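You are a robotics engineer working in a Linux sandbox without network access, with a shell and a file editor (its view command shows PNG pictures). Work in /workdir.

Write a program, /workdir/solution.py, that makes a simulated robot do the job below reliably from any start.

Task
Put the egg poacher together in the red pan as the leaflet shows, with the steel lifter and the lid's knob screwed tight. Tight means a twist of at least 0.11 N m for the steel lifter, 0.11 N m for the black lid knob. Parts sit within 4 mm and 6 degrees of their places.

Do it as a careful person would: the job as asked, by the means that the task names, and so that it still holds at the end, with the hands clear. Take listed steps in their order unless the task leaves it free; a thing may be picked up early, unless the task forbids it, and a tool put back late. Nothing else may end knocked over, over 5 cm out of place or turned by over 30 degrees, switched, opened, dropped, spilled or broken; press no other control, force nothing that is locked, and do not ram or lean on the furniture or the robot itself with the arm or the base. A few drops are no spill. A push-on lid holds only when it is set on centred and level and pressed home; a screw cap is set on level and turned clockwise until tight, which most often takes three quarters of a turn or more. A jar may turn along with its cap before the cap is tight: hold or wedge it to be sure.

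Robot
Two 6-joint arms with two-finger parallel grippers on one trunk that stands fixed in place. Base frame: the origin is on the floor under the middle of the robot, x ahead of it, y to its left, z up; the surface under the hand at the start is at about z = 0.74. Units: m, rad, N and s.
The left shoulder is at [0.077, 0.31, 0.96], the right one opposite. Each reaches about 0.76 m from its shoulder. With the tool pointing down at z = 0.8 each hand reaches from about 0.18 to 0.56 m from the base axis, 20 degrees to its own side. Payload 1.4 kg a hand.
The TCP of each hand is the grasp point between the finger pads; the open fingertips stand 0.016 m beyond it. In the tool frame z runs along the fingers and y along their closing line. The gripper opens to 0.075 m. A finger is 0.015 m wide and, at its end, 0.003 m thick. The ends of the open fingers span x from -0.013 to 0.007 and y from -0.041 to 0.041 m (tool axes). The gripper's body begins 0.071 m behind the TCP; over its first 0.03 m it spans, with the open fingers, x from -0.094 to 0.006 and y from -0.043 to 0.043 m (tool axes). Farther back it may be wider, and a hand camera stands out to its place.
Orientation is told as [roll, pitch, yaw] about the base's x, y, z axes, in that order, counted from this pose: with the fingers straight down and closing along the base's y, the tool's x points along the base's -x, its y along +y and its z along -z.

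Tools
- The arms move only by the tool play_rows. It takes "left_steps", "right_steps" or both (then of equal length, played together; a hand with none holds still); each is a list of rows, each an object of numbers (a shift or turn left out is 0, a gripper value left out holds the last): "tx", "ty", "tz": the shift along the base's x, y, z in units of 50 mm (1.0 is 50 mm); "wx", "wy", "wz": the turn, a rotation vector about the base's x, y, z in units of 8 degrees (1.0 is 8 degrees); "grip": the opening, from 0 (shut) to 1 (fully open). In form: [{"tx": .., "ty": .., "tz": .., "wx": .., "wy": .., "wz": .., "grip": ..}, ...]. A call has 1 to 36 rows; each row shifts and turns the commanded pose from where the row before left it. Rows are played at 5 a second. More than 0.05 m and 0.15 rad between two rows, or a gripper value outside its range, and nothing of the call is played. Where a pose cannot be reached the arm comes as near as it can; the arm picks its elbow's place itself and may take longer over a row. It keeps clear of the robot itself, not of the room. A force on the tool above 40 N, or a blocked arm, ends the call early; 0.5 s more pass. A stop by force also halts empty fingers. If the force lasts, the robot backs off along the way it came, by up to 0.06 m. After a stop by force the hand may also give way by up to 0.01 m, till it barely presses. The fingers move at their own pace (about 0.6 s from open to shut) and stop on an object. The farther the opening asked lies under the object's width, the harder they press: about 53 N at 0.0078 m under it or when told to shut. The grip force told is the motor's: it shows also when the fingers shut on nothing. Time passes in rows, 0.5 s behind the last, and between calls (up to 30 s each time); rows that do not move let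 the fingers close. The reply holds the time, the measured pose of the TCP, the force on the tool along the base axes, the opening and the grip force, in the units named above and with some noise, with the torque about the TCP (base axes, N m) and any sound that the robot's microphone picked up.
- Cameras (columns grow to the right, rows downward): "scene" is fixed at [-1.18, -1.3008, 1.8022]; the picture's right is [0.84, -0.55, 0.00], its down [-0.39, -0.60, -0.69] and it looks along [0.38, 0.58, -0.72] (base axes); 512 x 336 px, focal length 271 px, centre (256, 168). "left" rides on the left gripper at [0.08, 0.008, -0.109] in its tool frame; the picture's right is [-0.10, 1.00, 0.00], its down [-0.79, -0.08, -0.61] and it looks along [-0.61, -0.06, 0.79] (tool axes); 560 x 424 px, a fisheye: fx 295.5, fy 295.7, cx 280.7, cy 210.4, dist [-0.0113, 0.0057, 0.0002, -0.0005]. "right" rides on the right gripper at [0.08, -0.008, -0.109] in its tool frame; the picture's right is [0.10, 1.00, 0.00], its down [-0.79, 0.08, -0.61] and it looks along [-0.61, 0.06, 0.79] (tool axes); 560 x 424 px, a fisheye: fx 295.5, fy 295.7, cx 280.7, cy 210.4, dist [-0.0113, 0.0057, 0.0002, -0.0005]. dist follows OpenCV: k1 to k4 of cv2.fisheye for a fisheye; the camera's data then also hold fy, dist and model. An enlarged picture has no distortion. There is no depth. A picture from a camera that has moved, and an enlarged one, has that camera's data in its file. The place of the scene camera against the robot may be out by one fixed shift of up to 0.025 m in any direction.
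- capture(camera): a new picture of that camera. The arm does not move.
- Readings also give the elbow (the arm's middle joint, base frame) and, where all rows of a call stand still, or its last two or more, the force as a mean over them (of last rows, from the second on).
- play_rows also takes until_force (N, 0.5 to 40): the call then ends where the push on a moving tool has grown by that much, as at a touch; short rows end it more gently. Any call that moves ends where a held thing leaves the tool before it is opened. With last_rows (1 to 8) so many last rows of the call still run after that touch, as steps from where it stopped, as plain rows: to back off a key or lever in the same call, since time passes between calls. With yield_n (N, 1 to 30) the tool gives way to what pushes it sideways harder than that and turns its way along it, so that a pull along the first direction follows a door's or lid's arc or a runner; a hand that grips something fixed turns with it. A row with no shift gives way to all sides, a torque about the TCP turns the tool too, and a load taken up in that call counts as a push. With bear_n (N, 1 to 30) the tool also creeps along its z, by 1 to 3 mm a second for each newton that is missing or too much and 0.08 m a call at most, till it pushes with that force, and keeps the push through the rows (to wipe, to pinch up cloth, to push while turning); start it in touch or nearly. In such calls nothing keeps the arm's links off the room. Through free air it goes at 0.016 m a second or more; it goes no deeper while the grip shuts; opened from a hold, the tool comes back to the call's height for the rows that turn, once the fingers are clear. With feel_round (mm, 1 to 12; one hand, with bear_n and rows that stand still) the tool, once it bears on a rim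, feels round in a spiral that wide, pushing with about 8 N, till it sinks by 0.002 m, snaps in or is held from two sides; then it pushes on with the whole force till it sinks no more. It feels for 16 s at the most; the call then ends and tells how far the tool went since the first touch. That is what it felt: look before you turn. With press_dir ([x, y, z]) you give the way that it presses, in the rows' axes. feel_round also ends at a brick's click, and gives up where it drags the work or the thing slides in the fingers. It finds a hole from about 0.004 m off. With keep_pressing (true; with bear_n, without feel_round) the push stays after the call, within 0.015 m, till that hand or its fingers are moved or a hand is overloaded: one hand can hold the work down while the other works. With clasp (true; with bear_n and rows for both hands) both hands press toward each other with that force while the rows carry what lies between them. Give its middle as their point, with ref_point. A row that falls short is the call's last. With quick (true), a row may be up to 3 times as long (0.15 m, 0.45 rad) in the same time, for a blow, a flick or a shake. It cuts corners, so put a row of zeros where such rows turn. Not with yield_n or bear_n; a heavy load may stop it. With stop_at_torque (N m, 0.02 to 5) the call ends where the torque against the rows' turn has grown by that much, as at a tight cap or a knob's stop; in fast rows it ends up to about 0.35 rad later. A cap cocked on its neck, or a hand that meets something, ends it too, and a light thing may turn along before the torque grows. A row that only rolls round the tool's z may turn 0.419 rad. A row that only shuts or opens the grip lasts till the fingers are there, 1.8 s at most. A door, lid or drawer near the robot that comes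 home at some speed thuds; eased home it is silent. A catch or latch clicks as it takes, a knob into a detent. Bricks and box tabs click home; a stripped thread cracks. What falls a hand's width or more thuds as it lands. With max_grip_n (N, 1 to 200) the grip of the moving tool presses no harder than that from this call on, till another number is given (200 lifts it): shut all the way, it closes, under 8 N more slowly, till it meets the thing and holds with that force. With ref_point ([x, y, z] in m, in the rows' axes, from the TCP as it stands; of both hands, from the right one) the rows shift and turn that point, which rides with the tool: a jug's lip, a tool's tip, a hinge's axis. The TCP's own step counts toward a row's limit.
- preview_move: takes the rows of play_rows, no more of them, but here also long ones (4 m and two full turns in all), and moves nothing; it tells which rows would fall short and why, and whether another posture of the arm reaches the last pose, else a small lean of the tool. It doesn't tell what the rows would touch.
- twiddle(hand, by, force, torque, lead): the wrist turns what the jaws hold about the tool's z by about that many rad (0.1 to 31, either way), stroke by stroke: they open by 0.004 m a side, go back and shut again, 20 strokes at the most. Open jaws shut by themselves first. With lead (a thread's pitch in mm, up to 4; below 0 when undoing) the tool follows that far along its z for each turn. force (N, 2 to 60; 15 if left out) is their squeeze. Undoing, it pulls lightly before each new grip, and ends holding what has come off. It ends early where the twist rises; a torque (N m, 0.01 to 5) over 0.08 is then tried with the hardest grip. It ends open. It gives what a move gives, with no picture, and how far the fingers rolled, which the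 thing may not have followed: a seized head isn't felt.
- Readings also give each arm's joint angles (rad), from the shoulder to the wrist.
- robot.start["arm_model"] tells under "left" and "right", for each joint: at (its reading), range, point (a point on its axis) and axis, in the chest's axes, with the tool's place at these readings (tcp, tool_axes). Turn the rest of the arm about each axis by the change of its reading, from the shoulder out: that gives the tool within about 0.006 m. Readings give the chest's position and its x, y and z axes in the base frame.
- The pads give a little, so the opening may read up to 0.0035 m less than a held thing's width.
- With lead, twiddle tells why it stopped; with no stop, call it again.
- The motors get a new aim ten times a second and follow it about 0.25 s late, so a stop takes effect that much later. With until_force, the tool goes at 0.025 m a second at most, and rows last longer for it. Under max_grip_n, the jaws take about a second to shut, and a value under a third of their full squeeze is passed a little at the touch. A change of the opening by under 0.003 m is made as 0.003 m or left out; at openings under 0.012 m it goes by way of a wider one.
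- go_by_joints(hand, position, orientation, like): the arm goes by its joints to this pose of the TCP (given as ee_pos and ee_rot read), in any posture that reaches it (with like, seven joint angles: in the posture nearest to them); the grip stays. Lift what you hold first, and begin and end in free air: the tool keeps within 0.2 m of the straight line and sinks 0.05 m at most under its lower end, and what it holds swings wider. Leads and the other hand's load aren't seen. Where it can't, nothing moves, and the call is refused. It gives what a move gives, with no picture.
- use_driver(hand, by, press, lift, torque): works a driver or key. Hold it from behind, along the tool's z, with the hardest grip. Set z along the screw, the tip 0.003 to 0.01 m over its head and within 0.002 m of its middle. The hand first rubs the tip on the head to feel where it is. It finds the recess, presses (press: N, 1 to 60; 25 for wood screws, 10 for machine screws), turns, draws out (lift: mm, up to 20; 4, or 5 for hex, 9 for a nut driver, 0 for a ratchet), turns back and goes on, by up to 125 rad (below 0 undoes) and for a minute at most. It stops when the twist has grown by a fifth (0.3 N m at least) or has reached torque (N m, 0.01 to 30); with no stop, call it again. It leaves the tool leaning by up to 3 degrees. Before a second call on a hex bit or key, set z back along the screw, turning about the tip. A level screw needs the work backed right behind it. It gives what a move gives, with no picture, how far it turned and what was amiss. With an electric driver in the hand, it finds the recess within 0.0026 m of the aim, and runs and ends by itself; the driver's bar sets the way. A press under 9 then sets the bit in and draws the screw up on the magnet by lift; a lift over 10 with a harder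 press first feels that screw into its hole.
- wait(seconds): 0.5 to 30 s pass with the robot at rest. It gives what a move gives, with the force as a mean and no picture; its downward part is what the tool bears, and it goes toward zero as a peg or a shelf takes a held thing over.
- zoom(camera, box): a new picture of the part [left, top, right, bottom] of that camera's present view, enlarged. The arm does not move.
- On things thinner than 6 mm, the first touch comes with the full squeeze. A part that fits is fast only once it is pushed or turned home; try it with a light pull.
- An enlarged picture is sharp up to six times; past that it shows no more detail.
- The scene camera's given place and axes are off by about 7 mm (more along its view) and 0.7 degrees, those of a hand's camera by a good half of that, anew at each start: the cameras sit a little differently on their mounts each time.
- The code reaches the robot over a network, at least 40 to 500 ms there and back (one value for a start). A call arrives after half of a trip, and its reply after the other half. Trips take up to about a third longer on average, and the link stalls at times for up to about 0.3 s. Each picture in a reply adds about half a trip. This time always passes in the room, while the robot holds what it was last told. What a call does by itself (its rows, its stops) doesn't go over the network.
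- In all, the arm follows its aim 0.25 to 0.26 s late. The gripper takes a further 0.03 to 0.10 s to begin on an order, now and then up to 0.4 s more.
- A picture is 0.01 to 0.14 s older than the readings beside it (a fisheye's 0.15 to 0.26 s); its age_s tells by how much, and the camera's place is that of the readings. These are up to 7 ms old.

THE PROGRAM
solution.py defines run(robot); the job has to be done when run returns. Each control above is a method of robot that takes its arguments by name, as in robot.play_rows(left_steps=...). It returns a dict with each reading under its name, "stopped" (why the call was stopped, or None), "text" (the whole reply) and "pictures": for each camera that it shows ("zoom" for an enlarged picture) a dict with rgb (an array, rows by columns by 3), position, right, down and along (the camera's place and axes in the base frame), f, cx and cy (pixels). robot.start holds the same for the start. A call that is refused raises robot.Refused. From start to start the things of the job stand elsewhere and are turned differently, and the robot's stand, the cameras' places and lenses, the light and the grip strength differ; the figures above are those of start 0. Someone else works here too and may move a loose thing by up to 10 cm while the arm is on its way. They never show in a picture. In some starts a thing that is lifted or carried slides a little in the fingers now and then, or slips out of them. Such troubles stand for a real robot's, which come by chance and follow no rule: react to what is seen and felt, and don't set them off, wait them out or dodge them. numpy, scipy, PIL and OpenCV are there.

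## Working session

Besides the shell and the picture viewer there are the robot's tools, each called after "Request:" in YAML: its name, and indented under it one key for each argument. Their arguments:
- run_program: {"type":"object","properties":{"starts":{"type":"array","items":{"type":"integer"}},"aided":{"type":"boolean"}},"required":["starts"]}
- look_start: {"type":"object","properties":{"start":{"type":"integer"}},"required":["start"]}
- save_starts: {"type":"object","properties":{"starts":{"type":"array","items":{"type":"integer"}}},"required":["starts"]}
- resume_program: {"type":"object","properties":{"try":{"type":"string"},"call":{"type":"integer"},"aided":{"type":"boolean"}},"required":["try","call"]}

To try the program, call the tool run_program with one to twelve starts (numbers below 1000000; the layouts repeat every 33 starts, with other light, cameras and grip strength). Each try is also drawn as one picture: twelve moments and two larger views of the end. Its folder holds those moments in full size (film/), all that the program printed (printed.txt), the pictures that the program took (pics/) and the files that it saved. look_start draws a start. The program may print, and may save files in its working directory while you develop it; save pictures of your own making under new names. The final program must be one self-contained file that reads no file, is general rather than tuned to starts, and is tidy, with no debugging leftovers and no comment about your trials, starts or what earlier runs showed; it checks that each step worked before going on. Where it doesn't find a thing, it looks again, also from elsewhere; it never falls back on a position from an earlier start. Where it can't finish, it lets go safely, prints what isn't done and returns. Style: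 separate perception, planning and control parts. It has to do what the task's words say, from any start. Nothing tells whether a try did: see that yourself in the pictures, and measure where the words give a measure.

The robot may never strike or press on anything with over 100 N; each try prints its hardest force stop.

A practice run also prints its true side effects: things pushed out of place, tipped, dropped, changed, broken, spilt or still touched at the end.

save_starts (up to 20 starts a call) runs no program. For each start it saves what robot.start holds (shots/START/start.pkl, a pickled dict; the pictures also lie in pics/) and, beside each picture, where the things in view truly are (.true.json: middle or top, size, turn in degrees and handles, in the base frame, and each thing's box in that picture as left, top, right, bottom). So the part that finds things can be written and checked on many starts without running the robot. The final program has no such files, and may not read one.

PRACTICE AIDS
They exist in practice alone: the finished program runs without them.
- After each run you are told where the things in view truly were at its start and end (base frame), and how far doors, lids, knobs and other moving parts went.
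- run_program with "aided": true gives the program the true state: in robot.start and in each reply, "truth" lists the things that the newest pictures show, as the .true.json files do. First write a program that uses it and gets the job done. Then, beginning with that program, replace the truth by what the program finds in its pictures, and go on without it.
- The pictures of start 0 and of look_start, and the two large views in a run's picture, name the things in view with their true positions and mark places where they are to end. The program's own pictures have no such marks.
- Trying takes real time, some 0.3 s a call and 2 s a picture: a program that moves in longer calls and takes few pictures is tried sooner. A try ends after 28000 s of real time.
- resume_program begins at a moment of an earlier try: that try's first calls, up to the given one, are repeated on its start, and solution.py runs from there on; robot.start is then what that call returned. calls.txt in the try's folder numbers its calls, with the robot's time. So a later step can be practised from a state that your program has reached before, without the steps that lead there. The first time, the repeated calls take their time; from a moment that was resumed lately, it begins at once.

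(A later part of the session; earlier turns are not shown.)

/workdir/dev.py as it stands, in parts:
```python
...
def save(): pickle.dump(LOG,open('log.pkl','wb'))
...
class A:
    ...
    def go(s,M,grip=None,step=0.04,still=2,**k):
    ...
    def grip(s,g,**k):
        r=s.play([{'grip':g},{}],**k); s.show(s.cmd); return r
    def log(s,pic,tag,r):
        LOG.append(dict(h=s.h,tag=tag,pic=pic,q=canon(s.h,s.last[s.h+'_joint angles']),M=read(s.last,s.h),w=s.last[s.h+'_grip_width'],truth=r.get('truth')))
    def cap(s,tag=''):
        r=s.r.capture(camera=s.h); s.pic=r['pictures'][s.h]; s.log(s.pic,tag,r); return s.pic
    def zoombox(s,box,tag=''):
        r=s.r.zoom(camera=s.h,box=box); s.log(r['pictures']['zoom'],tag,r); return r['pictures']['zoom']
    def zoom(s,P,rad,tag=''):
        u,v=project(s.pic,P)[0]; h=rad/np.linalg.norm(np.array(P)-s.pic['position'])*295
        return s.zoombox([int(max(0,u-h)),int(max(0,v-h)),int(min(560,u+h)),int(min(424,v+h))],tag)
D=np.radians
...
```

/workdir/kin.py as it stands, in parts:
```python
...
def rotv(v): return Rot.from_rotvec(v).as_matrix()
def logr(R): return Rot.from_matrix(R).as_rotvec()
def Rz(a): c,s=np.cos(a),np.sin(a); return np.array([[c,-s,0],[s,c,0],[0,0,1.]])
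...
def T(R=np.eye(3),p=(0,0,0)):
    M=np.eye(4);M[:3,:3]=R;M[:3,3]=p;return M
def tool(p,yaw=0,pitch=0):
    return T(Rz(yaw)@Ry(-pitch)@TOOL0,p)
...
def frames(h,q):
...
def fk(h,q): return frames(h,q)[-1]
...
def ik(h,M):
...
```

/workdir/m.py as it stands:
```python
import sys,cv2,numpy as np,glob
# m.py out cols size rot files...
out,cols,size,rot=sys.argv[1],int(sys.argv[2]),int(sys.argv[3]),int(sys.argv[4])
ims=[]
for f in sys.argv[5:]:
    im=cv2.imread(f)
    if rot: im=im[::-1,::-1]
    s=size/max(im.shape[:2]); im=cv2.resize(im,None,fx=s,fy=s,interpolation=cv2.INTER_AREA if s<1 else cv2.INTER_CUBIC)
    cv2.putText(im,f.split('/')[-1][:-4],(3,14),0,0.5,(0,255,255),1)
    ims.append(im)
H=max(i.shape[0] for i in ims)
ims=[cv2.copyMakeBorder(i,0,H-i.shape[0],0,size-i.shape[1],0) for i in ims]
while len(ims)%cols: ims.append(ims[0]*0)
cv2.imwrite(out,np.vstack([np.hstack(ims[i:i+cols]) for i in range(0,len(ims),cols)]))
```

```bash
cd /workdir; cat > ba.py <<'E'
import pickle,sys,cv2,numpy as np
from kin import *
from scipy.optimize import least_squares
from scipy.sparse import lil_matrix
np.set_printoptions(precision=2,suppress=True,linewidth=170)
def camT(p):
    R=np.array([p['right'],p['down'],p['along']]).T;u,_,v=np.linalg.svd(R);return T(u@v,p['position'])
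def proj(p,C,P):
    d=(P-C[:3,3])@C[:3,:3];x,y,z=d[...,0],d[...,1],d[...,2]
    if p.get('model')=='fisheye':
        r=np.hypot(x,y)+1e-12;t=np.arctan2(r,z);k=p['dist']
        td=t*(1+k[0]*t**2+k[1]*t**4+k[2]*t**6+k[3]*t**8)
        return np.stack([p['cx']+p['f']*td*x/r,p['cy']+p['fy']*td*y/r],-1)
    return np.stack([p['cx']+p['f']*x/z,p['cy']+p['f']*y/z],-1)
def rays(p,uv):
    if p.get('model')=='fisheye':
        x=(uv[...,0]-p['cx'])/p['f'];y=(uv[...,1]-p['cy'])/p['fy'];td=np.hypot(x,y)+1e-12;t=td.copy();k=p['dist']
        for _ in range(5): t=td/(1+k[0]*t**2+k[1]*t**4+k[2]*t**6+k[3]*t**8)
        return np.stack([np.sin(t)*x/td,np.sin(t)*y/td,np.cos(t)],-1)
    d=np.stack([(uv[...,0]-p['cx'])/p['f'],(uv[...,1]-p['cy'])/p['f'],np.ones(uv.shape[:-1])],-1)
    return d/np.linalg.norm(d,axis=-1,keepdims=True)
RES=0.001
X,Y=np.meshgrid(np.arange(0.1,0.9,RES),np.arange(-0.7,0.9,RES),indexing='ij');G=np.stack([X,Y,X*0+0.74],-1)
def ortho(p,C):
    uv=proj(p,C,G).astype(np.float32);im=cv2.remap(p['rgb'],uv[...,0],uv[...,1],cv2.INTER_CUBIC)
    return im,uv
if __name__=='__main__':
    L=pickle.load(open(sys.argv[1]+'/log.pkl','rb'))
    sift=cv2.SIFT_create(contrastThreshold=0.01)
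    F=[]
    for e in L:
        p=e['pic'];C=camT(p);im,uv=ortho(p,C)
        hsv=cv2.cvtColor(cv2.GaussianBlur(im,(0,0),1.5),cv2.COLOR_RGB2HSV)
        m=(hsv[...,0]>5)&(hsv[...,0]<22)&(hsv[...,1]>50)&(hsv[...,1]<170)&(hsv[...,2]>60)&(np.linalg.norm(G-C[:3,3],axis=-1)<0.55)
        m=cv2.erode(m.astype(np.uint8),np.ones((11,11)))
        g=cv2.cvtColor(im,cv2.COLOR_RGB2GRAY).astype(np.float32)
        w=m.astype(np.float32)
        g=(cv2.GaussianBlur(g,(0,0),0.8)/(cv2.GaussianBlur(g*w,(0,0),10)/(cv2.GaussianBlur(w,(0,0),10)+1e-6)+1e-6)-1)
        g=np.clip(128+700*g*w,0,255).astype(np.uint8)
        kp=sift.detect(g,m)
        kp=list({k.pt:k for k in kp}.values())
        for k in kp:k.angle=0
        kp,de=sift.compute(g,kp)
        xy=np.array([k.pt for k in kp]);P=np.stack([0.1+xy[:,1]*RES,-0.7+xy[:,0]*RES,xy[:,0]*0+0.74],1)
        F.append((P,de,rays(p,proj(p,C,P))))
    print([len(f[0]) for f in F])
    I=[];J=[];A=[];B=[]
    for i in range(len(L)):
        for j in range(i):
            d=np.linalg.norm(F[i][0][:,None]-F[j][0][None],axis=-1)<0.08
            ms=cv2.BFMatcher().knnMatch(F[i][1],F[j][1],2,mask=d.astype(np.uint8))
            ms=[m[0] for m in ms if len(m)==2 and m[0].distance<0.75*m[1].distance]
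            if len(ms)<12: continue
            a=np.array([m.queryIdx for m in ms]);b=np.array([m.trainIdx for m in ms])
            H,k=cv2.findHomography(F[i][0][a,:2],F[j][0][b,:2],cv2.RANSAC,0.0015)
            if H is None or k.sum()<12: continue
            k=np.flatnonzero(k[:,0]);k=np.random.permutation(k)[:40]
            I+=[i]*len(k);J+=[j]*len(k);A.append(F[i][2][a[k]]);B.append(F[j][2][b[k]])
    I=np.array(I);J=np.array(J);A=np.vstack(A);B=np.vstack(B);print(len(I),np.bincount(np.r_[I,J]))
    C0=np.array([camT(e['pic']) for e in L]);n=len(L)
    def poses(x):
        x=x.reshape(-1,6);return Rot.from_rotvec(x[:,3:]).as_matrix()@C0[:,:3,:3],C0[:,:3,3]+x[:,:3]
    def res(x):
        R,t=poses(x);d=np.einsum('nij,nj->ni',R[I],A);P=t[I]+d*((0.74-t[I,2])/d[:,2])[:,None]
        d=np.einsum('nij,nj->ni',R[J],B);Q=t[J]+d*((0.74-t[J,2])/d[:,2])[:,None]
        s=(t[I,2]+t[J,2]-1.48)/(C0[I,2,3]+C0[J,2,3]-1.48)
        return np.r_[((P-Q)[:,:2]/s[:,None]).ravel()/0.0005,(x.reshape(-1,6)/[.02,.02,.02,.2,.2,.2]).ravel()]
    S=lil_matrix((2*len(I)+6*n,6*n))
    for k in range(len(I)): S[2*k:2*k+2,6*I[k]:6*I[k]+6]=1;S[2*k:2*k+2,6*J[k]:6*J[k]+6]=1
    S[2*len(I):]=np.eye(6*n)
    from scipy.optimize._numdiff import approx_derivative,group_columns
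    x=np.zeros(6*n);S=S.tocsr();gr=group_columns(S)
    for it in range(25):
        r=res(x);Jm=approx_derivative(res,x,method='2-point',abs_step=1e-6,sparsity=(S,gr));c=max(1,30*0.7**it)
        w=1/(1+(r/c)**2);w[2*len(I):]=1
        x-=np.linalg.solve((Jm.T@Jm.multiply(w[:,None])).toarray(),Jm.T@(w*r))
    print('med res mm',np.median(np.abs(res(x)))*0.5)
    R,t=poses(x)
    for e,r,tt,xx in zip(L,R,t,x.reshape(-1,6)):
        e['C']=T(r,tt);Mt=e['C']@np.linalg.inv(camT(e['pic']))@e['M']
        if len(sys.argv)>2: print(e['h'],np.degrees(e['q']).round(0),'tcp',(Mt-e['M'])[:3,3]*1000,'rot',np.degrees(xx[3:]),'tool',np.degrees(e['M'][:3,:3].T@xx[3:]))
    pickle.dump(L,open(sys.argv[1]+'/ba.pkl','wb'))
E
time python3 ba.py runs/006_start0 v; python3 ba.py runs/006_start1;python3 ba.py runs/006_start2
```

```text
[1853, 1759, 1039, 574, 786, 601, 530, 734, 682, 1083, 1140, 1305, 1176, 825, 398, 759, 2173, 2280, 1439, 1622, 1843, 1520, 2097, 1650, 880, 1044, 1645, 1919, 989, 1490, 2038, 1892, 1665, 1176, 911, 1478, 1228, 2086, 1951, 1641, 1731, 1983]
15735 [ 675  932 1062  745  937  986  760  674  733  806  919  937  883  775  606  729  670  624  570  859  936  433  777 1103  613  561  951  637  615  585  936  757  910
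  651  594  713  729  700  603  429  514  841]
med res mm 0.3596832573318464
left [33. 20. 80. 70.  2. 13.] tcp [-2.35  5.62 -0.89] rot [ 0.86  0.1  -1.06] tool [-0.64 -0.2   1.2 ]
left [ 0.  7. 97. 67.  0.  0.] tcp [ 1.78  4.07 -0.43] rot [ 1.28 -0.68 -0.91] tool [-1.11 -0.67  1.12]
left [-34.  20.  80.  70.  -1.  -4.] tcp [ 5.46 -1.56 -1.62] rot [ 1.34 -1.59 -0.97] tool [-1.75 -0.71  1.29]
left [-36.  20.  80.  76.   9.  64.] tcp [  2.76 -10.21  -2.01] rot [ 0.82 -1.61 -0.94] tool [-1.26  1.08  1.18]
left [-32.  20.  81.  77.  -9. -71.] tcp [-2.47  4.99 -1.85] rot [ 1.53 -1.05 -1.21] tool [-0.28 -1.78  1.28]
left [-33.  40.  63.  62.  -1.  -3.] tcp [ 6.49  0.49 -1.07] rot [ 1.53 -1.44 -0.71] tool [-1.79 -0.49  1.22]
left [-23.  40.  66.  50.   1.   1.] tcp [ 4.21  0.43 -0.26] rot [ 1.62 -1.39 -0.67] tool [-1.59 -0.58  1.46]
left [-21.  33.  81.  66.  -0.  79.] tcp [  1.37 -11.54  -2.04] rot [ 0.81 -0.96 -1.28] tool [-0.81  0.97  1.27]
left [ -8.  32.  81.  67.  -0. -78.] tcp [-7.97  5.11 -3.06] rot [ 1.39 -0.57 -1.28] tool [ 0.05 -1.51  1.28]
left [-13.  41.  67.  72.  -0. -13.] tcp [ 3.03  4.36 -2.34] rot [ 1.27 -0.95 -1.07] tool [-1.26 -0.95  1.07]
left [-22.  -6. 131.  27. -11. -19.] tcp [1.7  3.85 2.08] rot [ 1.73 -1.12 -0.42] tool [-1.29 -1.12  1.23]
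left [-15.  37.  80.  82.   5. -14.] tcp [ 3.14  3.01 -6.07] rot [ 0.77 -1.4  -1.67] tool [-1.28 -1.4   1.32]
left [-33.  27.  92.  76. -14.  45.] tcp [ 5.62 -8.47 -4.45] rot [ 0.57 -1.18 -1.26] tool [-1.61  0.35  0.75]
left [-14.   4. 114.  51.  23.  64.] tcp [ 2.95 -8.49 -0.66] rot [ 1.05 -1.66 -0.84] tool [-1.29  0.75  1.52]
left [-25.  10. 107.  65. -25. -95.] tcp [-6.65  5.28  1.33] rot [ 1.48 -0.45 -0.8 ] tool [ 0.25 -1.54  0.76]
left [ -2.  16. 106.  65.  19. -70.] tcp [-8.28  4.68 -6.94] rot [ 1.19 -1.21 -1.39] tool [ 0.22 -1.53  1.55]
left [15. 39. 70. 57.  0.  0.] tcp [-0.89  4.33 -0.36] rot [ 1.17 -0.13 -0.96] tool [-0.81 -0.42  1.21]
left [14. 36. 74. 41. -0. -1.] tcp [-2.05  6.17  1.02] rot [ 1.34  0.05 -0.38] tool [-0.95 -0.29  0.98]
left [18. 30. 89. 60.  5. 78.] tcp [ 3.38 -6.39 -2.04] rot [ 0.56 -0.52 -1.32] tool [-0.61  0.22  1.37]
left [  0.   7. 120.  53.   0.   0.] tcp [ 1.8   3.98 -2.16] rot [ 1.11 -0.9  -1.05] tool [-1.11 -0.89  1.05]
left [-0.  7. 97. 67.  0. -0.] tcp [ 1.58  3.6  -0.52] rot [ 1.33 -0.73 -0.99] tool [-1.15 -0.72  1.21]
right [-33.  20.  81.  70.  -2. -13.] tcp [-0.57  2.6  -0.53] rot [ 1.04  1.64 -3.34] tool [0.17 1.9  3.36]
right [-0.  7. 97. 67. -0. -0.] tcp [-2.17 -4.83  1.94] rot [-0.41  1.87 -3.52] tool [1.   1.85 3.41]
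right [34. 19. 81. 69.  1.  4.] tcp [-0.54 -9.29  2.29] rot [-1.71  1.17 -3.51] tool [1.51 1.87 3.28]
right [ 36.  20.  81.  75.  -9. -63.] tcp [  0.73 -10.19   3.01] rot [-2.65  1.54 -3.52] tool [-1.34  2.37  3.78]
right [32. 20. 80. 77.  9. 71.] tcp [-1.5  -8.57  2.4 ] rot [-1.7   0.27 -3.09] tool [ 1.99 -0.88  2.79]
right [33. 40. 63. 62.  1.  3.] tcp [-1.6  -9.56  0.55] rot [-1.52  1.44 -3.75] tool [1.56 2.02 3.45]
right [24. 40. 66. 50. -0. -1.] tcp [-3.23 -7.62 -0.99] rot [-0.49  2.17 -3.49] tool [1.02 2.18 3.36]
right [ 21.  32.  82.  66.   0. -79.] tcp [-0.86 -5.8   3.23] rot [-1.78  1.44 -3.14] tool [-1.72  1.49  3.14]
right [ 8. 32. 82. 66. -0. 78.] tcp [-1.94 -4.95  1.39] rot [-1.76  1.68 -3.09] tool [ 2.18 -1.08  3.1 ]
right [13. 41. 67. 72.  0. 13.] tcp [-0.73 -6.11  2.94] rot [-1.73  1.33 -3.48] tool [1.75 1.33 3.47]
right [ 22.  -5. 130.  27.  11.  19.] tcp [-3.1  -8.9  -0.39] rot [ 0.21  1.26 -3.44] tool [1.51 1.26 3.09]
right [15. 37. 81. 82. -5. 14.] tcp [ 2.52 -6.74  4.34] rot [-2.95  0.85 -2.55] tool [1.92 0.85 3.39]
right [ 32.  27.  92.  76.  14. -45.] tcp [ 2.75 -6.27  5.28] rot [-2.2  -0.79 -2.89] tool [0.11 2.   3.13]
right [ 14.   3. 114.  52. -23. -64.] tcp [-2.03 -8.12  0.42] rot [-1.63  3.23 -3.03] tool [-1.37  2.16  3.97]
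right [ 25.   9. 107.  65.  25.  94.] tcp [ 0.02 -6.38  1.61] rot [-1.66 -0.72 -3.02] tool [ 1.17 -1.81  2.79]
right [  2.  16. 106.  65. -19.  70.] tcp [-0.85 -5.97  0.9 ] rot [-2.1   2.68 -2.88] tool [ 2.08 -1.05  3.8 ]
right [-15.  38.  71.  56.   0.   0.] tcp [-1.98  1.51  0.45] rot [ 0.56  2.04 -3.47] tool [0.89 2.12 3.35]
right [-14.  36.  74.  41.   1.   1.] tcp [-3.77  0.28 -2.91] rot [ 1.46  1.81 -3.6 ] tool [0.95 2.12 3.6 ]
right [-18.  30.  90.  60.  -5. -78.] tcp [-0.33  0.96  2.  ] rot [-0.25  2.55 -3.29] tool [-1.8   1.49  3.45]
right [ -0.   7. 120.  53.  -0.  -0.] tcp [-0.82 -6.01  3.23] rot [-1.13  1.49 -3.42] tool [1.11 1.49 3.43]
right [-0.  6. 97. 67. -0. -0.] tcp [-1.73 -4.48  2.05] rot [-0.47  1.79 -3.48] tool [1.05 1.8  3.35]
[2225, 1933, 1307, 977, 1255, 1232, 914, 1217, 691, 1386, 1463, 1511, 1303, 1243, 527, 1239, 2591, 2609, 1596, 1714, 1855, 1200, 1576, 1081, 724, 772, 1142, 1150, 741, 1105, 1619, 1245, 1501, 867, 604, 997, 968, 1333, 1204, 1403, 1239, 1505]
19110 [ 743 1134 1174  911 1097  936  415  794  699 1087 1086 1154 1012  992  589 1068  484  337  367 1097 1106  565 1157 1364 1100 1001 1321  686  774  756 1247 1151 1338
  963  884  748  857  720  640  608  931 1127]
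med res mm 0.3220358519901254
[1648, 1812, 1186, 1018, 945, 1282, 1336, 1087, 1018, 1777, 1644, 1436, 1163, 952, 810, 1019, 2305, 2409, 1534, 1515, 1835, 2160, 2884, 1713, 1321, 1545, 1856, 1890, 1547, 1669, 2299, 2150, 2396, 1894, 1396, 1433, 1476, 2596, 2549, 2178, 2552, 2981]
18482 [ 614 1144 1242 1019 1077 1018  677  940  765 1173 1105 1197 1059 1021  754  965  773  718  526 1078 1121  388 1083 1158  918  920 1094  445  532  627 1114 1083 1250
  878  743  543  775  566  430  470  857 1104]
med res mm 0.3549120120348801
real	1m45.011s
user	1m45.036s
sys	0m8.855s
```

```bash
cd /workdir; cat > fit.py <<'E'
from ba import *
import sys
CAM={h:T(np.array([[-s*0.098,0.995,0],np.cross([-0.6096,-s*0.06,0.7904],[-s*0.098,0.995,0]),[-0.6096,-s*0.06,0.7904]]).T,(0.08,s*0.008,-0.109)) for h,s in(('left',1),('right',-1))}
def grav(h,q):
    F=frames(h,q);ax=[2,1,1,1,0,2]
    com=[(F[1]@[0,0,.13,1],1.2),(F[2]@[-.04,0,.13,1],1.0),(F[3]@[0,0,.05,1],.45),(F[4]@[0,0,0,1],.4),(F[5]@[0,0,.07,1],.8)]
    return np.array([sum(np.cross(c[:3]-F[j][:3,3],[0,0,-9.81*m])@F[j][:3,ax[j]] for c,m in com[max(0,j-1):]) for j in range(6)])
def se(x): return T(rotv(x[3:]),x[:3])
for run in sys.argv[1:]:
    L=[e for e in pickle.load(open(run+'/ba.pkl','rb'))]
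    for e in L: e['q']=ik(e['h'],e['M']);e['g']=grav(e['h'],e['q']);e['mount']=np.linalg.inv(e['M'])@camT(e['pic'])
    for mode in ('off','off+cam','off+cam+grav','off+cam+grav+gain'):
        def res(x,raw=False):
            G=T(Rz(x[2]),(x[0],x[1],0));o=[]
            for e in L:
                y=x[4:28] if e['h']=='left' else x[28:]
                C=G@fk(e['h'],e['q']+y[:6]+y[12:18]*e['g']+y[18:]*(e['q']-[0,.4,1.5,1.1,0,0]))@se(y[6:12])@e['mount']
                C[:3,3]=(C[:3,3]-[0.4,0,0.74])*(1+x[3])+[0.4,0,0.74]
                o.append(np.r_[(C-e['C'])[:3,3]*1000,np.degrees(logr(C[:3,:3]@e['C'][:3,:3].T))])
            o=np.array(o)
            if raw: return o
            s=np.r_[[.03]*6,np.array([.003]*3+[.01]*3)*(1 if 'cam' in mode else 1e-4),[.01 if 'grav' in mode else 1e-7]*6,[.01 if 'gain' in mode else 1e-7]*6]
            return np.r_[(o/[1,1,1,.2,.2,.2]).ravel(),x[4:]/np.r_[s,s],x[:4]/.05]
        x=least_squares(res,np.zeros(52),x_scale=0.01).x;o=res(x,True)
        print(run,mode,'rms',o.std(0),'G',x[:4]*[1000,1000,57.3,100])
        if mode in('off+cam','off+cam+grav+gain'):
          for y in (x[4:28],x[28:]): print('   dq',np.degrees(y[:6]),'cam',y[6:9]*1000,np.degrees(y[9:12]),*(('grav',np.degrees(y[12:18]),'gain%',y[18:]*100) if 'gain' in mode else ()))
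E
python3 fit.py runs/006_start?
```

```text
runs/006_start0 off rms [2.72 3.38 1.29 0.35 0.24 0.2 ] G [ 0.03 -5.47  1.11 -0.25]
runs/006_start0 off+cam rms [0.56 0.58 0.77 0.29 0.2  0.13] G [-0.09 -6.36  1.35 -0.24]
   dq [-1.36  0.16  0.05 -0.66 -1.21  1.21] cam [-6.19  5.59  0.74] [-0.11 -0.23 -0.02]
   dq [-0.65 -0.02  0.48  1.5   1.37  3.57] cam [-0.06 -2.87 -4.21] [-0.16 -0.1   0.48]
runs/006_start0 off+cam+grav rms [0.46 0.58 0.75 0.27 0.12 0.13] G [ 0.38 -6.35  1.36 -0.15]
runs/006_start0 off+cam+grav+gain rms [0.45 0.56 0.74 0.26 0.12 0.12] G [ 0.03 -6.37  1.37 -0.15]
   dq [-1.44 -0.22 -0.15 -0.67 -1.21  1.19] cam [-6.32  5.58  1.26] [-0.13 -0.26 -0.02] grav [-0.    0.04  0.02  0.59 -0.1   0.  ] gain% [-0.15 -0.14  0.25  0.73  0.33 -0.  ]
   dq [-0.62 -0.3   0.01  1.54  1.36  3.6 ] cam [-0.32 -2.89 -3.41] [-0.15 -0.17  0.48] grav [ 0.    0.03  0.08  0.61  0.05 -0.  ] gain% [-0.14 -0.02 -0.04  0.41 -0.16 -0.02]
runs/006_start1 off rms [2.93 2.84 1.37 0.45 0.25 0.11] G [ 3.31 -1.35 -1.26  0.6 ]
runs/006_start1 off+cam rms [1.05 0.81 0.78 0.37 0.18 0.1 ] G [ 2.61 -1.4  -1.31  1.28]
   dq [ 2.27 -0.02  1.15  2.2   2.6  -1.04] cam [-1.73 -0.15  6.53] [-0.01  0.44 -0.11]
   dq [ 1.37 -0.46  1.04 -1.12  1.    1.74] cam [-6.83  2.72  1.7 ] [ 0.06 -0.36  0.12]
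runs/006_start1 off+cam+grav rms [0.86 0.75 0.75 0.35 0.12 0.1 ] G [ 3.14 -1.37 -1.29  1.41]
runs/006_start1 off+cam+grav+gain rms [0.67 0.69 0.71 0.34 0.14 0.1 ] G [ 3.55 -1.37 -1.3   1.67]
   dq [ 2.1   0.43  0.76  1.85  2.62 -1.17] cam [-2.23 -0.16  6.73] [-0.04  0.39 -0.12] grav [ 0.   -0.07  0.15  0.55 -0.1  -0.  ] gain% [-0.16  0.52 -0.71  0.42  0.33 -0.04]
   dq [ 1.52 -0.04  0.24 -1.39  0.99  1.86] cam [-7.42  2.7   2.1 ] [ 0.09 -0.42  0.13] grav [-0.   -0.07  0.23  0.28  0.02  0.  ] gain% [-0.22  0.71 -0.87 -0.08 -0.06 -0.06]
runs/006_start2 off rms [4.01 4.62 1.98 0.36 0.23 0.15] G [ 0.33  0.76 -1.94 -0.2 ]
runs/006_start2 off+cam rms [0.76 0.72 0.78 0.33 0.17 0.12] G [ 1.46 -0.5  -1.37 -0.68]
   dq [ 1.36  0.51 -0.27  1.98 -1.44  1.37] cam [-0.55 -4.82 -0.43] [0.18 0.   0.29]
   dq [ 2.65  0.31 -0.84 -1.8   1.91 -0.75] cam [ 9.91 -1.59 -8.52] [ 0.18 -0.18 -0.04]
runs/006_start2 off+cam+grav rms [0.72 0.72 0.73 0.32 0.12 0.13] G [ 1.82 -0.49 -1.35 -0.62]
runs/006_start2 off+cam+grav+gain rms [0.58 0.69 0.73 0.31 0.12 0.13] G [ 1.47 -0.45 -1.38 -0.72]
   dq [ 1.38  0.16 -0.41  2.05 -1.43  1.38] cam [-0.54 -4.82  0.22] [ 0.17 -0.02  0.29] grav [-0.    0.04 -0.01  0.8  -0.11 -0.  ] gain% [0.1  0.03 0.57 1.12 0.37 0.03]
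   dq [ 2.65 -0.19 -0.88 -1.59  1.91 -0.76] cam [ 9.93 -1.63 -7.56] [ 0.19 -0.22 -0.04] grav [ 0.    0.06 -0.04  0.5   0.06 -0.  ] gain% [-0.07 -0.03  0.34  0.2  -0.18 -0.02]
```

```bash
cd /workdir; sed -i 's/^import pickle$/import pickle,builtins\n_f=open("log.txt","w")\ndef print(*a): builtins.print(*a,file=_f,flush=True)/' dev.py
cat kin.py dev.py > solution.py; cat >> solution.py <<'E'
def run(robot):
    L=A(robot,'left');R=A(robot,'right')
    L.go(tool((0.36,0.3,0.98),0,D(10)))
    R.go(tool((0.36,-0.3,0.98),0,D(10)))
    R.go(tool((0.36,-0.13,1.04),D(90),D(70)))
    for yaw in (0,-90,60,-45):
        L.go(tool((0.36,0.12,0.90),D(yaw),0))
        R.cap('g%d'%yaw); R.zoom((0.36,0.12,0.97),0.13,'g%d'%yaw); R.zoom((0.36,0.12,0.91),0.055,'g%d'%yaw)
    L.go(tool((0.36,0.12,0.90),0,0),grip=0)
    R.cap('c'); R.zoom((0.36,0.12,0.91),0.055,'c'); L.cap('c'); L.zoombox([230,120,330,220],'c')
    L.go(tool((0.36,0.12,0.90),D(-90),0),grip=0)
    R.cap('c'); R.zoom((0.36,0.12,0.91),0.055,'c')
    L.grip(1); L.cap('c');L.zoombox([170,120,390,220],'c')
    save()
E
```

```text
(no output)
```

Request:
run_program:
  starts: [0]

```text
start 0: the program ran to its end; ended at 33 s after 30 calls; force stops 0; side effects: none; picture: runs/007_start0/film.png
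truly, at the start (base frame, m): red poacher pan middle [0.484, 0.09, 0.774], turned -90.0 degrees; cup plate middle [0.485, 0.445, 0.767], turned -88.0 degrees; poaching cup middle [0.33, 0.277, 0.773], turned 139.0 degrees; poaching cup middle [0.282, 0.173, 0.763], turned 163.0 degrees; poaching cup middle [0.267, -0.24, 0.767], turned 77.0 degrees; poaching cup middle [0.26, -0.07, 0.763], turned 46.0 degrees; glass lid middle [0.485, -0.251, 0.773], turned -90.0 degrees; steel lifter middle [0.433, 0.306, 0.762], turned 102.0 degrees; black lid knob middle [0.514, -0.095, 0.767], turned 46.0 degrees; cream draining board middle [0.439, -0.205, 0.745], turned -90.0 degrees; grey draining board middle [0.44, 0.395, 0.749], turned -88.0 degrees
truly, at the end (base frame, m): red poacher pan middle [0.484, 0.09, 0.774], turned -90.0 degrees; cup plate middle [0.485, 0.445, 0.767], turned -88.0 degrees; poaching cup middle [0.33, 0.277, 0.773], turned 139.0 degrees; poaching cup middle [0.282, 0.173, 0.763], turned 163.0 degrees; poaching cup middle [0.267, -0.24, 0.767], turned 77.0 degrees; poaching cup middle [0.26, -0.07, 0.763], turned 46.0 degrees; glass lid middle [0.485, -0.251, 0.773], turned -90.0 degrees; steel lifter middle [0.433, 0.306, 0.762], turned 102.0 degrees; black lid knob middle [0.514, -0.095, 0.767], turned 46.0 degrees; cream draining board middle [0.439, -0.205, 0.745], turned -90.0 degrees; grey draining board middle [0.44, 0.395, 0.749], turned -88.0 degrees; leaflet middle [0.739, 0.111, 0.873], turned -95.0 degrees
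```

```bash
cd /workdir; cut -c1-120 runs/007_start0/log.txt;  python3 m.py v/a.png 4 480 1 runs/007_start0/pics/*zoom.png
```

```text
left t 2.0 [0.36 0.3  0.98] err [ 1.4 -0.3  1.1] [-0.  -0.4 -0.1] F [-0.21, -0.27, 0.29] [0.01, 0.0, 0.01] 0.0751 0.1
right t 4.0 [ 0.36 -0.3   0.98] err [0.  0.7 0.7] [-0.1  0.2  0.1] F [0.32, 0.0, -0.29] [-0.01, 0.02, 0.01] 0.0751 0.1
right t 8.0 [ 0.36 -0.13  1.04] err [ 0.  -2.3 -0.3] [-0.1 -0.  -0.3] F [0.36, -0.03, 0.57] [-0.04, -0.03, 0.0] 0.0751 0
left t 10.2 [0.36 0.12 0.9 ] err [-1.   0.4  0.5] [-0.1  0.  -0.3] F [-0.6, 0.01, -0.4] [-0.02, 0.0, 0.02] 0.0751 0.1
left t 14.2 [0.36 0.12 0.9 ] err [ 0.2  0.8 -1.7] [-0.   0.1  0.4] F [0.5, 0.16, -0.15] [0.0, 0.01, 0.02] 0.0751 0.1
left t 19.8 [0.36 0.12 0.9 ] err [-0.2 -0.5 -0.6] [ 0.   0.  -0.3] F [0.72, -0.5, 0.03] [0.0, 0.0, 0.01] 0.0751 0.0
left t 24.2 [0.36 0.12 0.9 ] err [0.3 0.2 0.1] [-0.2 -0.   0.4] F [-0.5, 0.21, -0.27] [-0.01, -0.02, -0.02] 0.0751 0.0
left t 26.9 [0.36 0.12 0.9 ] err [-0.2 -0.6 -1.6] [ 0.1  0.2 -0.4] F [0.77, -0.53, -0.01] [-0.02, 0.01, 0.0] 0.0 35.6
left t 31.0 [0.36 0.12 0.9 ] err [-0.4  0.6 -0.8] [0.1 0.3 0.2] F [0.16, 0.02, -0.2] [-0.01, 0.01, -0.01] 0.0 35.4
left t 32.7 [0.36 0.12 0.9 ] err [-0.1  0.5 -0.3] [-0.   0.2  0.2] F [0.18, 0.04, -0.15] [0.03, 0.04, 0.01] 0.0745 0.0
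```

View /workdir/v/a.png

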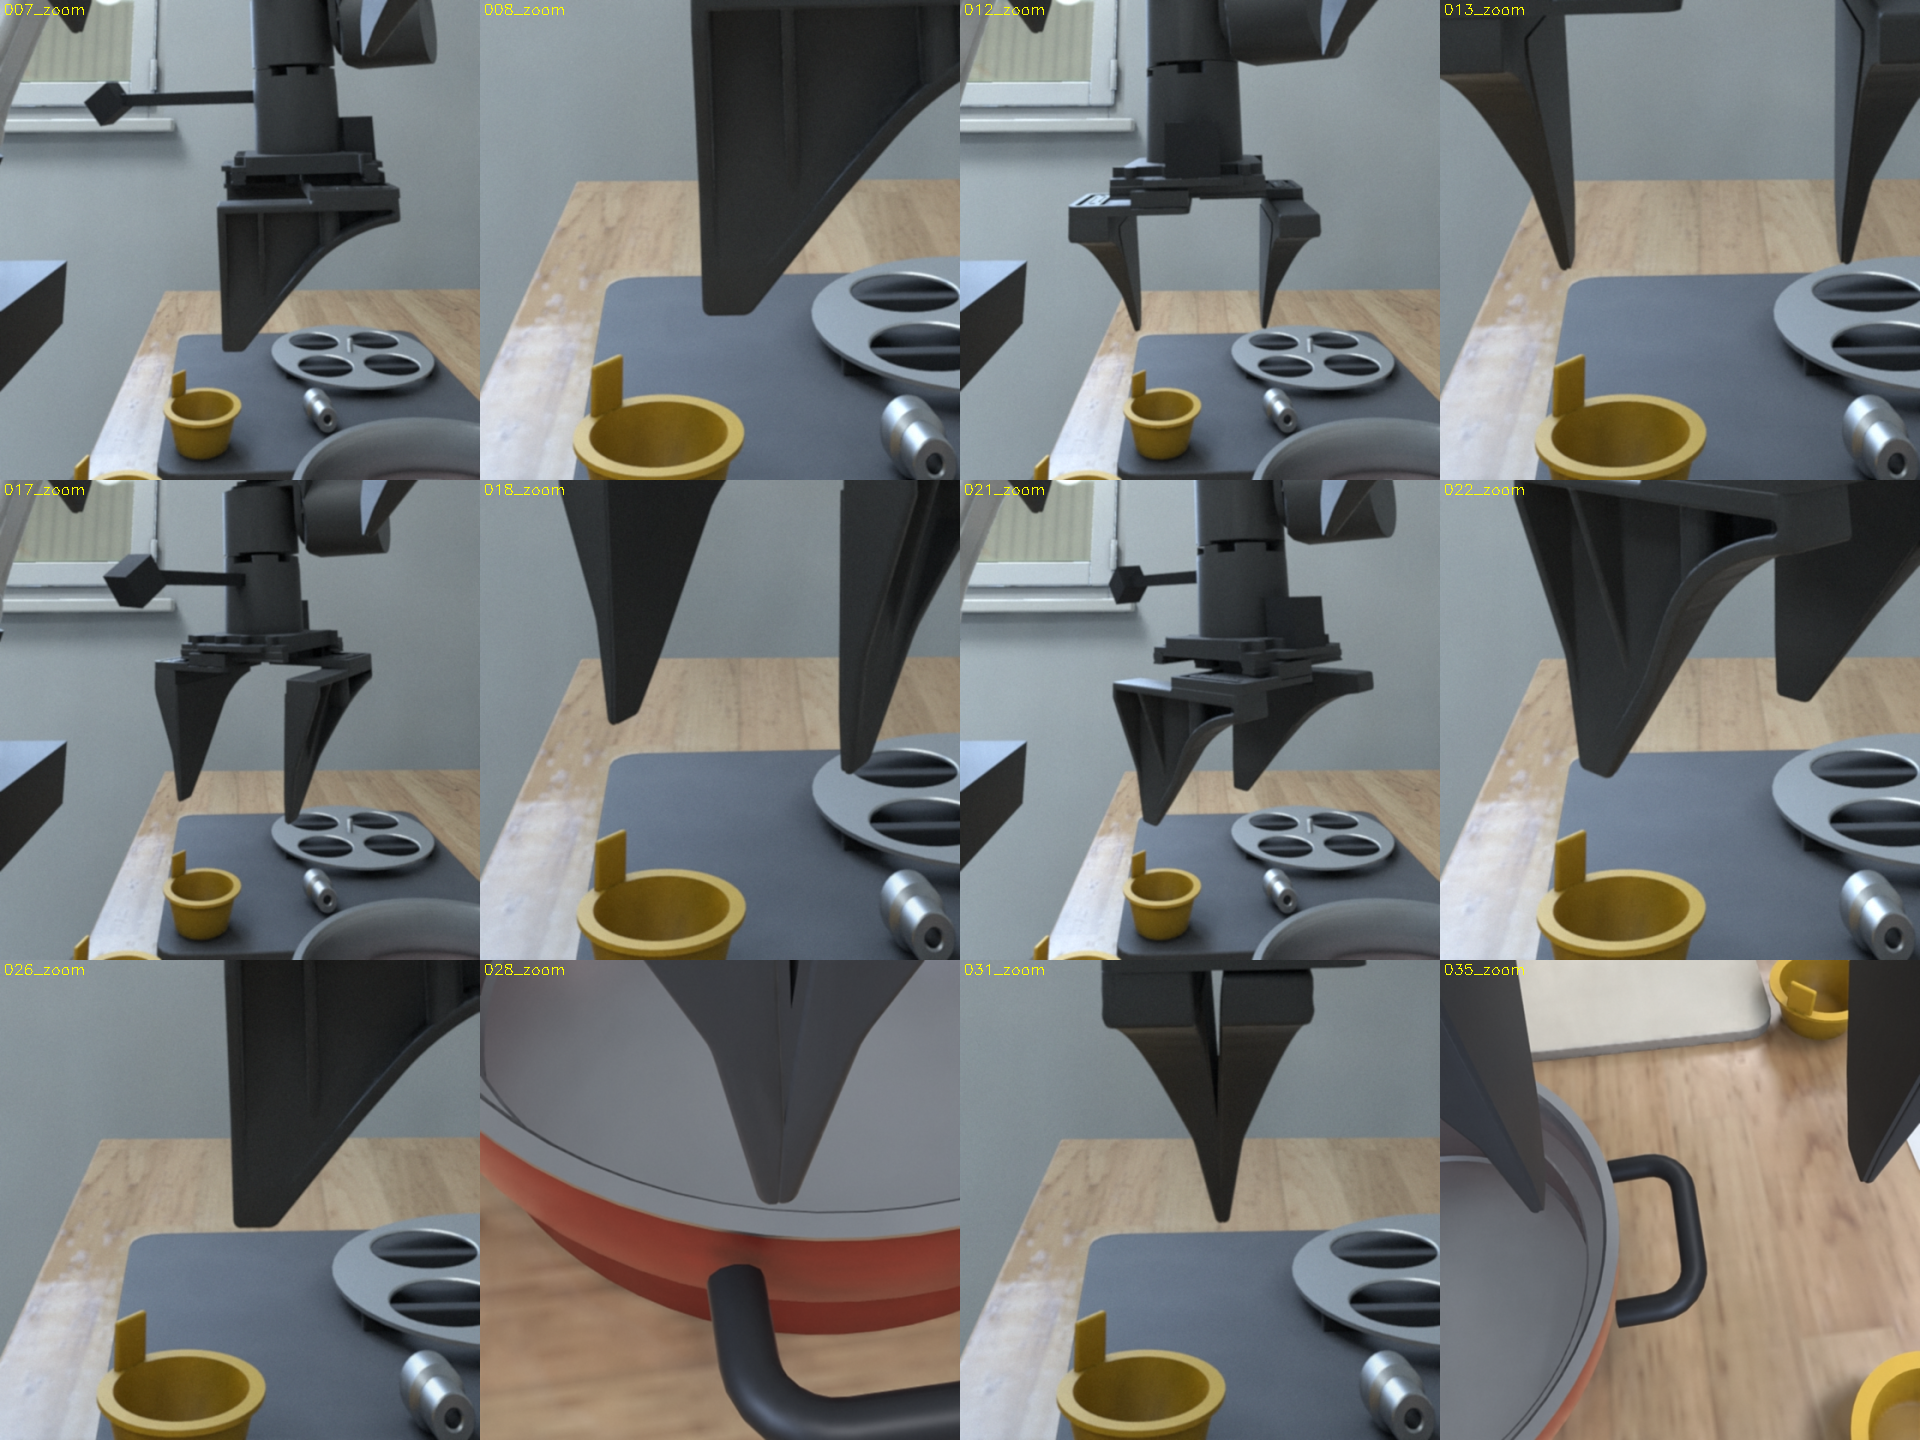

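```bash
cd /workdir; cat > fit2.py <<'E'
from ba import *
import sys
sys.argv=sys.argv[:1]
from fit import grav,se
import glob
out=[]
for run in sorted(glob.glob('runs/006_start?')):
    L=[e for e in pickle.load(open(run+'/ba.pkl','rb'))]
    prev=None
    for e in L:
        e['q']=ik(e['h'],e['M']);e['g']=grav(e['h'],e['q']);e['mount']=np.linalg.inv(e['M'])@camT(e['pic'])
        e['dir']=np.sign(e['q']-prev)*(np.abs(e['q']-prev)>0.01) if prev is not None else np.zeros(6);prev=e['q']
    for mode in ('none','dir','gsign','lin'):
        def res(x,raw=False):
            G=T(Rz(x[2]),(x[0],x[1],0));o=[]
            for e in L:
                y=x[4:16] if e['h']=='left' else x[16:28]
                f={'none':0,'dir':e['dir'],'gsign':np.tanh(e['g']/0.05),'lin':0}[mode]
                C=G@fk(e['h'],e['q']+y[:6]+x[28:34]*e['g']*(mode!='none')+x[34:]*f)@se(y[6:12])@e['mount']
                C[:3,3]=(C[:3,3]-[0.4,0,0.74])*(1+x[3])+[0.4,0,0.74]
                R=e['M'][:3,:3]
                o.append(np.r_[(C-e['C'])[:3,3]*1000,np.degrees(logr(C[:3,:3]@e['C'][:3,:3].T))])
            o=np.array(o)
            if raw: return o
            s=np.r_[[.03]*6,np.array([.005]*3+[.007]*3)]
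            return np.r_[(o/[1,1,1,.2,.2,.2]).ravel(),x[4:28]/np.r_[s,s],x[:4]/.05,x[28:]/.02]
        x=least_squares(res,np.zeros(40),x_scale=0.01).x;o=res(x,True)
        print(run,mode,'rms',o.std(0),'grav',np.degrees(x[28:34]),'b',np.degrees(x[34:]))
    if run[-1]=='0':
        for e,r in zip(L,o): print(e['M'][:3,3],r,e['g'][3:])
E
python3 fit2.py | head -40
```

```text
runs/006_start0 none rms [0.56 0.58 0.77 0.29 0.2  0.13] grav [0. 0. 0. 0. 0. 0.] b [0. 0. 0. 0. 0. 0.]
runs/006_start0 dir rms [0.43 0.51 0.77 0.26 0.13 0.07] grav [ 0.    0.03  0.05  0.5  -0.61 -0.  ] b [-0.09  0.    0.    0.04 -0.09 -0.  ]
runs/006_start0 gsign rms [0.44 0.57 0.74 0.26 0.13 0.13] grav [ 0.    0.03  0.02  0.23  0.79 -0.  ] b [ 0.   -0.15  0.12  0.14 -0.17  0.  ]
runs/006_start0 lin rms [0.46 0.58 0.76 0.27 0.13 0.13] grav [ 0.    0.03  0.05  0.47 -0.1   0.  ] b [0. 0. 0. 0. 0. 0.]
[0.36 0.5  0.98] [-0.08 -0.92 -0.45  0.73  0.1   0.1 ] [ 0.29 -0.02 -0.  ]
[0.36 0.3  0.98] [ 0.09 -0.28 -0.6   0.23 -0.01 -0.05] [ 0.28 -0.   -0.  ]
[0.36 0.1  0.98] [ 0.55  0.8   0.28 -0.4   0.24  0.01] [0.29 0.01 0.  ]
[0.36 0.1  0.98] [-0.02 -0.74  0.04 -0.44  0.29 -0.14] [ 0.12 -0.09 -0.  ]
[0.36 0.1  0.98] [ 0.65  1.09  0.64 -0.3   0.02  0.12] [0.09 0.09 0.  ]
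[0.45 0.05 0.92] [-1.01 -0.77 -0.21 -0.43  0.2  -0.12] [0.43 0.01 0.  ]
[0.52 0.1  0.92] [-0.14 -0.14  0.59 -0.21  0.4   0.12] [ 0.68 -0.    0.  ]
[0.45 0.2  0.9 ] [ 0.13  0.98 -0.15 -0.16  0.02  0.06] [-0.01  0.   -0.  ]
[0.45 0.2  0.9 ] [ 0.1   0.63 -0.58  0.04 -0.04  0.08] [-0.  0. -0.]
[0.45 0.2  0.9 ] [-0.41 -0.46 -0.97 -0.05 -0.01 -0.13] [ 0.01  0.   -0.  ]
[0.35 0.2  0.9 ] [ 0.11  0.16  0.66 -0.13  0.24  0.  ] [ 0.77  0.09 -0.  ]
[0.35 0.2  0.9 ] [-0.29  0.57 -0.38 -0.11  0.12  0.1 ] [-0.53 -0.04  0.  ]
[0.35 0.2  0.92] [-0.13  0.12  0.26 -0.27  0.17 -0.22] [-0.39  0.13 -0.  ]
[0.35 0.2  0.92] [ 0.71  0.45  0.74 -0.2   0.32  0.  ] [ 0.29 -0.21 -0.  ]
[0.35 0.2  0.92] [-0.68  0.34  0.31 -0.13 -0.12 -0.29] [-0.06  0.23 -0.  ]
[0.35 0.2  0.92] [ 0.32 -0.19  0.39  0.15  0.19  0.07] [-0.18 -0.17 -0.  ]
[0.5  0.42 0.9 ] [-0.43  0.22 -0.89  0.49  0.06  0.13] [ 0.42 -0.   -0.  ]
[0.55 0.42 0.92] [-0.39 -1.34 -0.59  0.41  0.09 -0.02] [0.81 0.   0.  ]
[0.42 0.45 0.88] [-0.12  0.5   1.45  0.6   0.11  0.14] [ 0.02 -0.05 -0.  ]
[0.3  0.3  0.88] [ 0.74 -0.05 -0.04  0.23  0.02 -0.15] [-0. -0.  0.]
[0.36 0.3  0.98] [ 0.34  0.15 -0.44  0.18  0.03  0.03] [ 0.28 -0.   -0.  ]
[ 0.36 -0.5   0.98] [ 1.24 -0.38  2.68 -0.36  0.38 -0.13] [0.28 0.02 0.  ]
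[ 0.36 -0.3   0.98] [ 0.08  0.43 -0.19 -0.16 -0.04  0.04] [ 0.28  0.   -0.  ]
[ 0.36 -0.1   0.98] [-0.12 -0.67 -0.9   0.25 -0.01  0.02] [ 0.3  -0.01  0.  ]
[ 0.36 -0.1   0.98] [-0.14  0.06 -1.65  0.41  0.01  0.15] [ 0.13  0.08 -0.  ]
[ 0.36 -0.1   0.98] [ 0.95 -0.01 -1.1   0.03 -0.08 -0.21] [ 0.09 -0.09  0.  ]
[ 0.45 -0.05  0.92] [-0.21  0.17 -0.21  0.3   0.06  0.23] [ 0.43 -0.01 -0.  ]
[ 0.52 -0.1   0.92] [-0.48  0.56 -0.43  0.07  0.03 -0.  ] [0.68 0.   0.  ]
[ 0.45 -0.2   0.9 ] [ 0.04 -0.01 -0.08 -0.12 -0.02 -0.18] [-0.01  0.   -0.  ]
[ 0.45 -0.2   0.9 ] [-0.17  0.08 -0.57 -0.03 -0.2  -0.22] [ 0.  0. -0.]
[ 0.45 -0.2   0.9 ] [-0.23  0.36 -0.19  0.05  0.06  0.15] [ 0. -0.  0.]
[ 0.35 -0.2   0.9 ] [-0.2   0.28 -0.22 -0.07  0.09  0.05] [ 0.76 -0.09 -0.  ]
[ 0.35 -0.2   0.9 ] [-0.18  0.32  0.16  0.02  0.2  -0.14] [-0.53  0.04  0.  ]
[ 0.35 -0.2   0.92] [0.69 0.02 0.42 0.06 0.17 0.11] [-0.4  -0.13 -0.  ]
[ 0.35 -0.2   0.92] [-0.16 -0.26 -0.61  0.26  0.07 -0.14] [ 0.29  0.21 -0.  ]
[ 0.35 -0.2   0.92] [-1.01 -1.06  1.22  0.13 -0.03  0.2 ] [-0.05 -0.23  0.  ]
```

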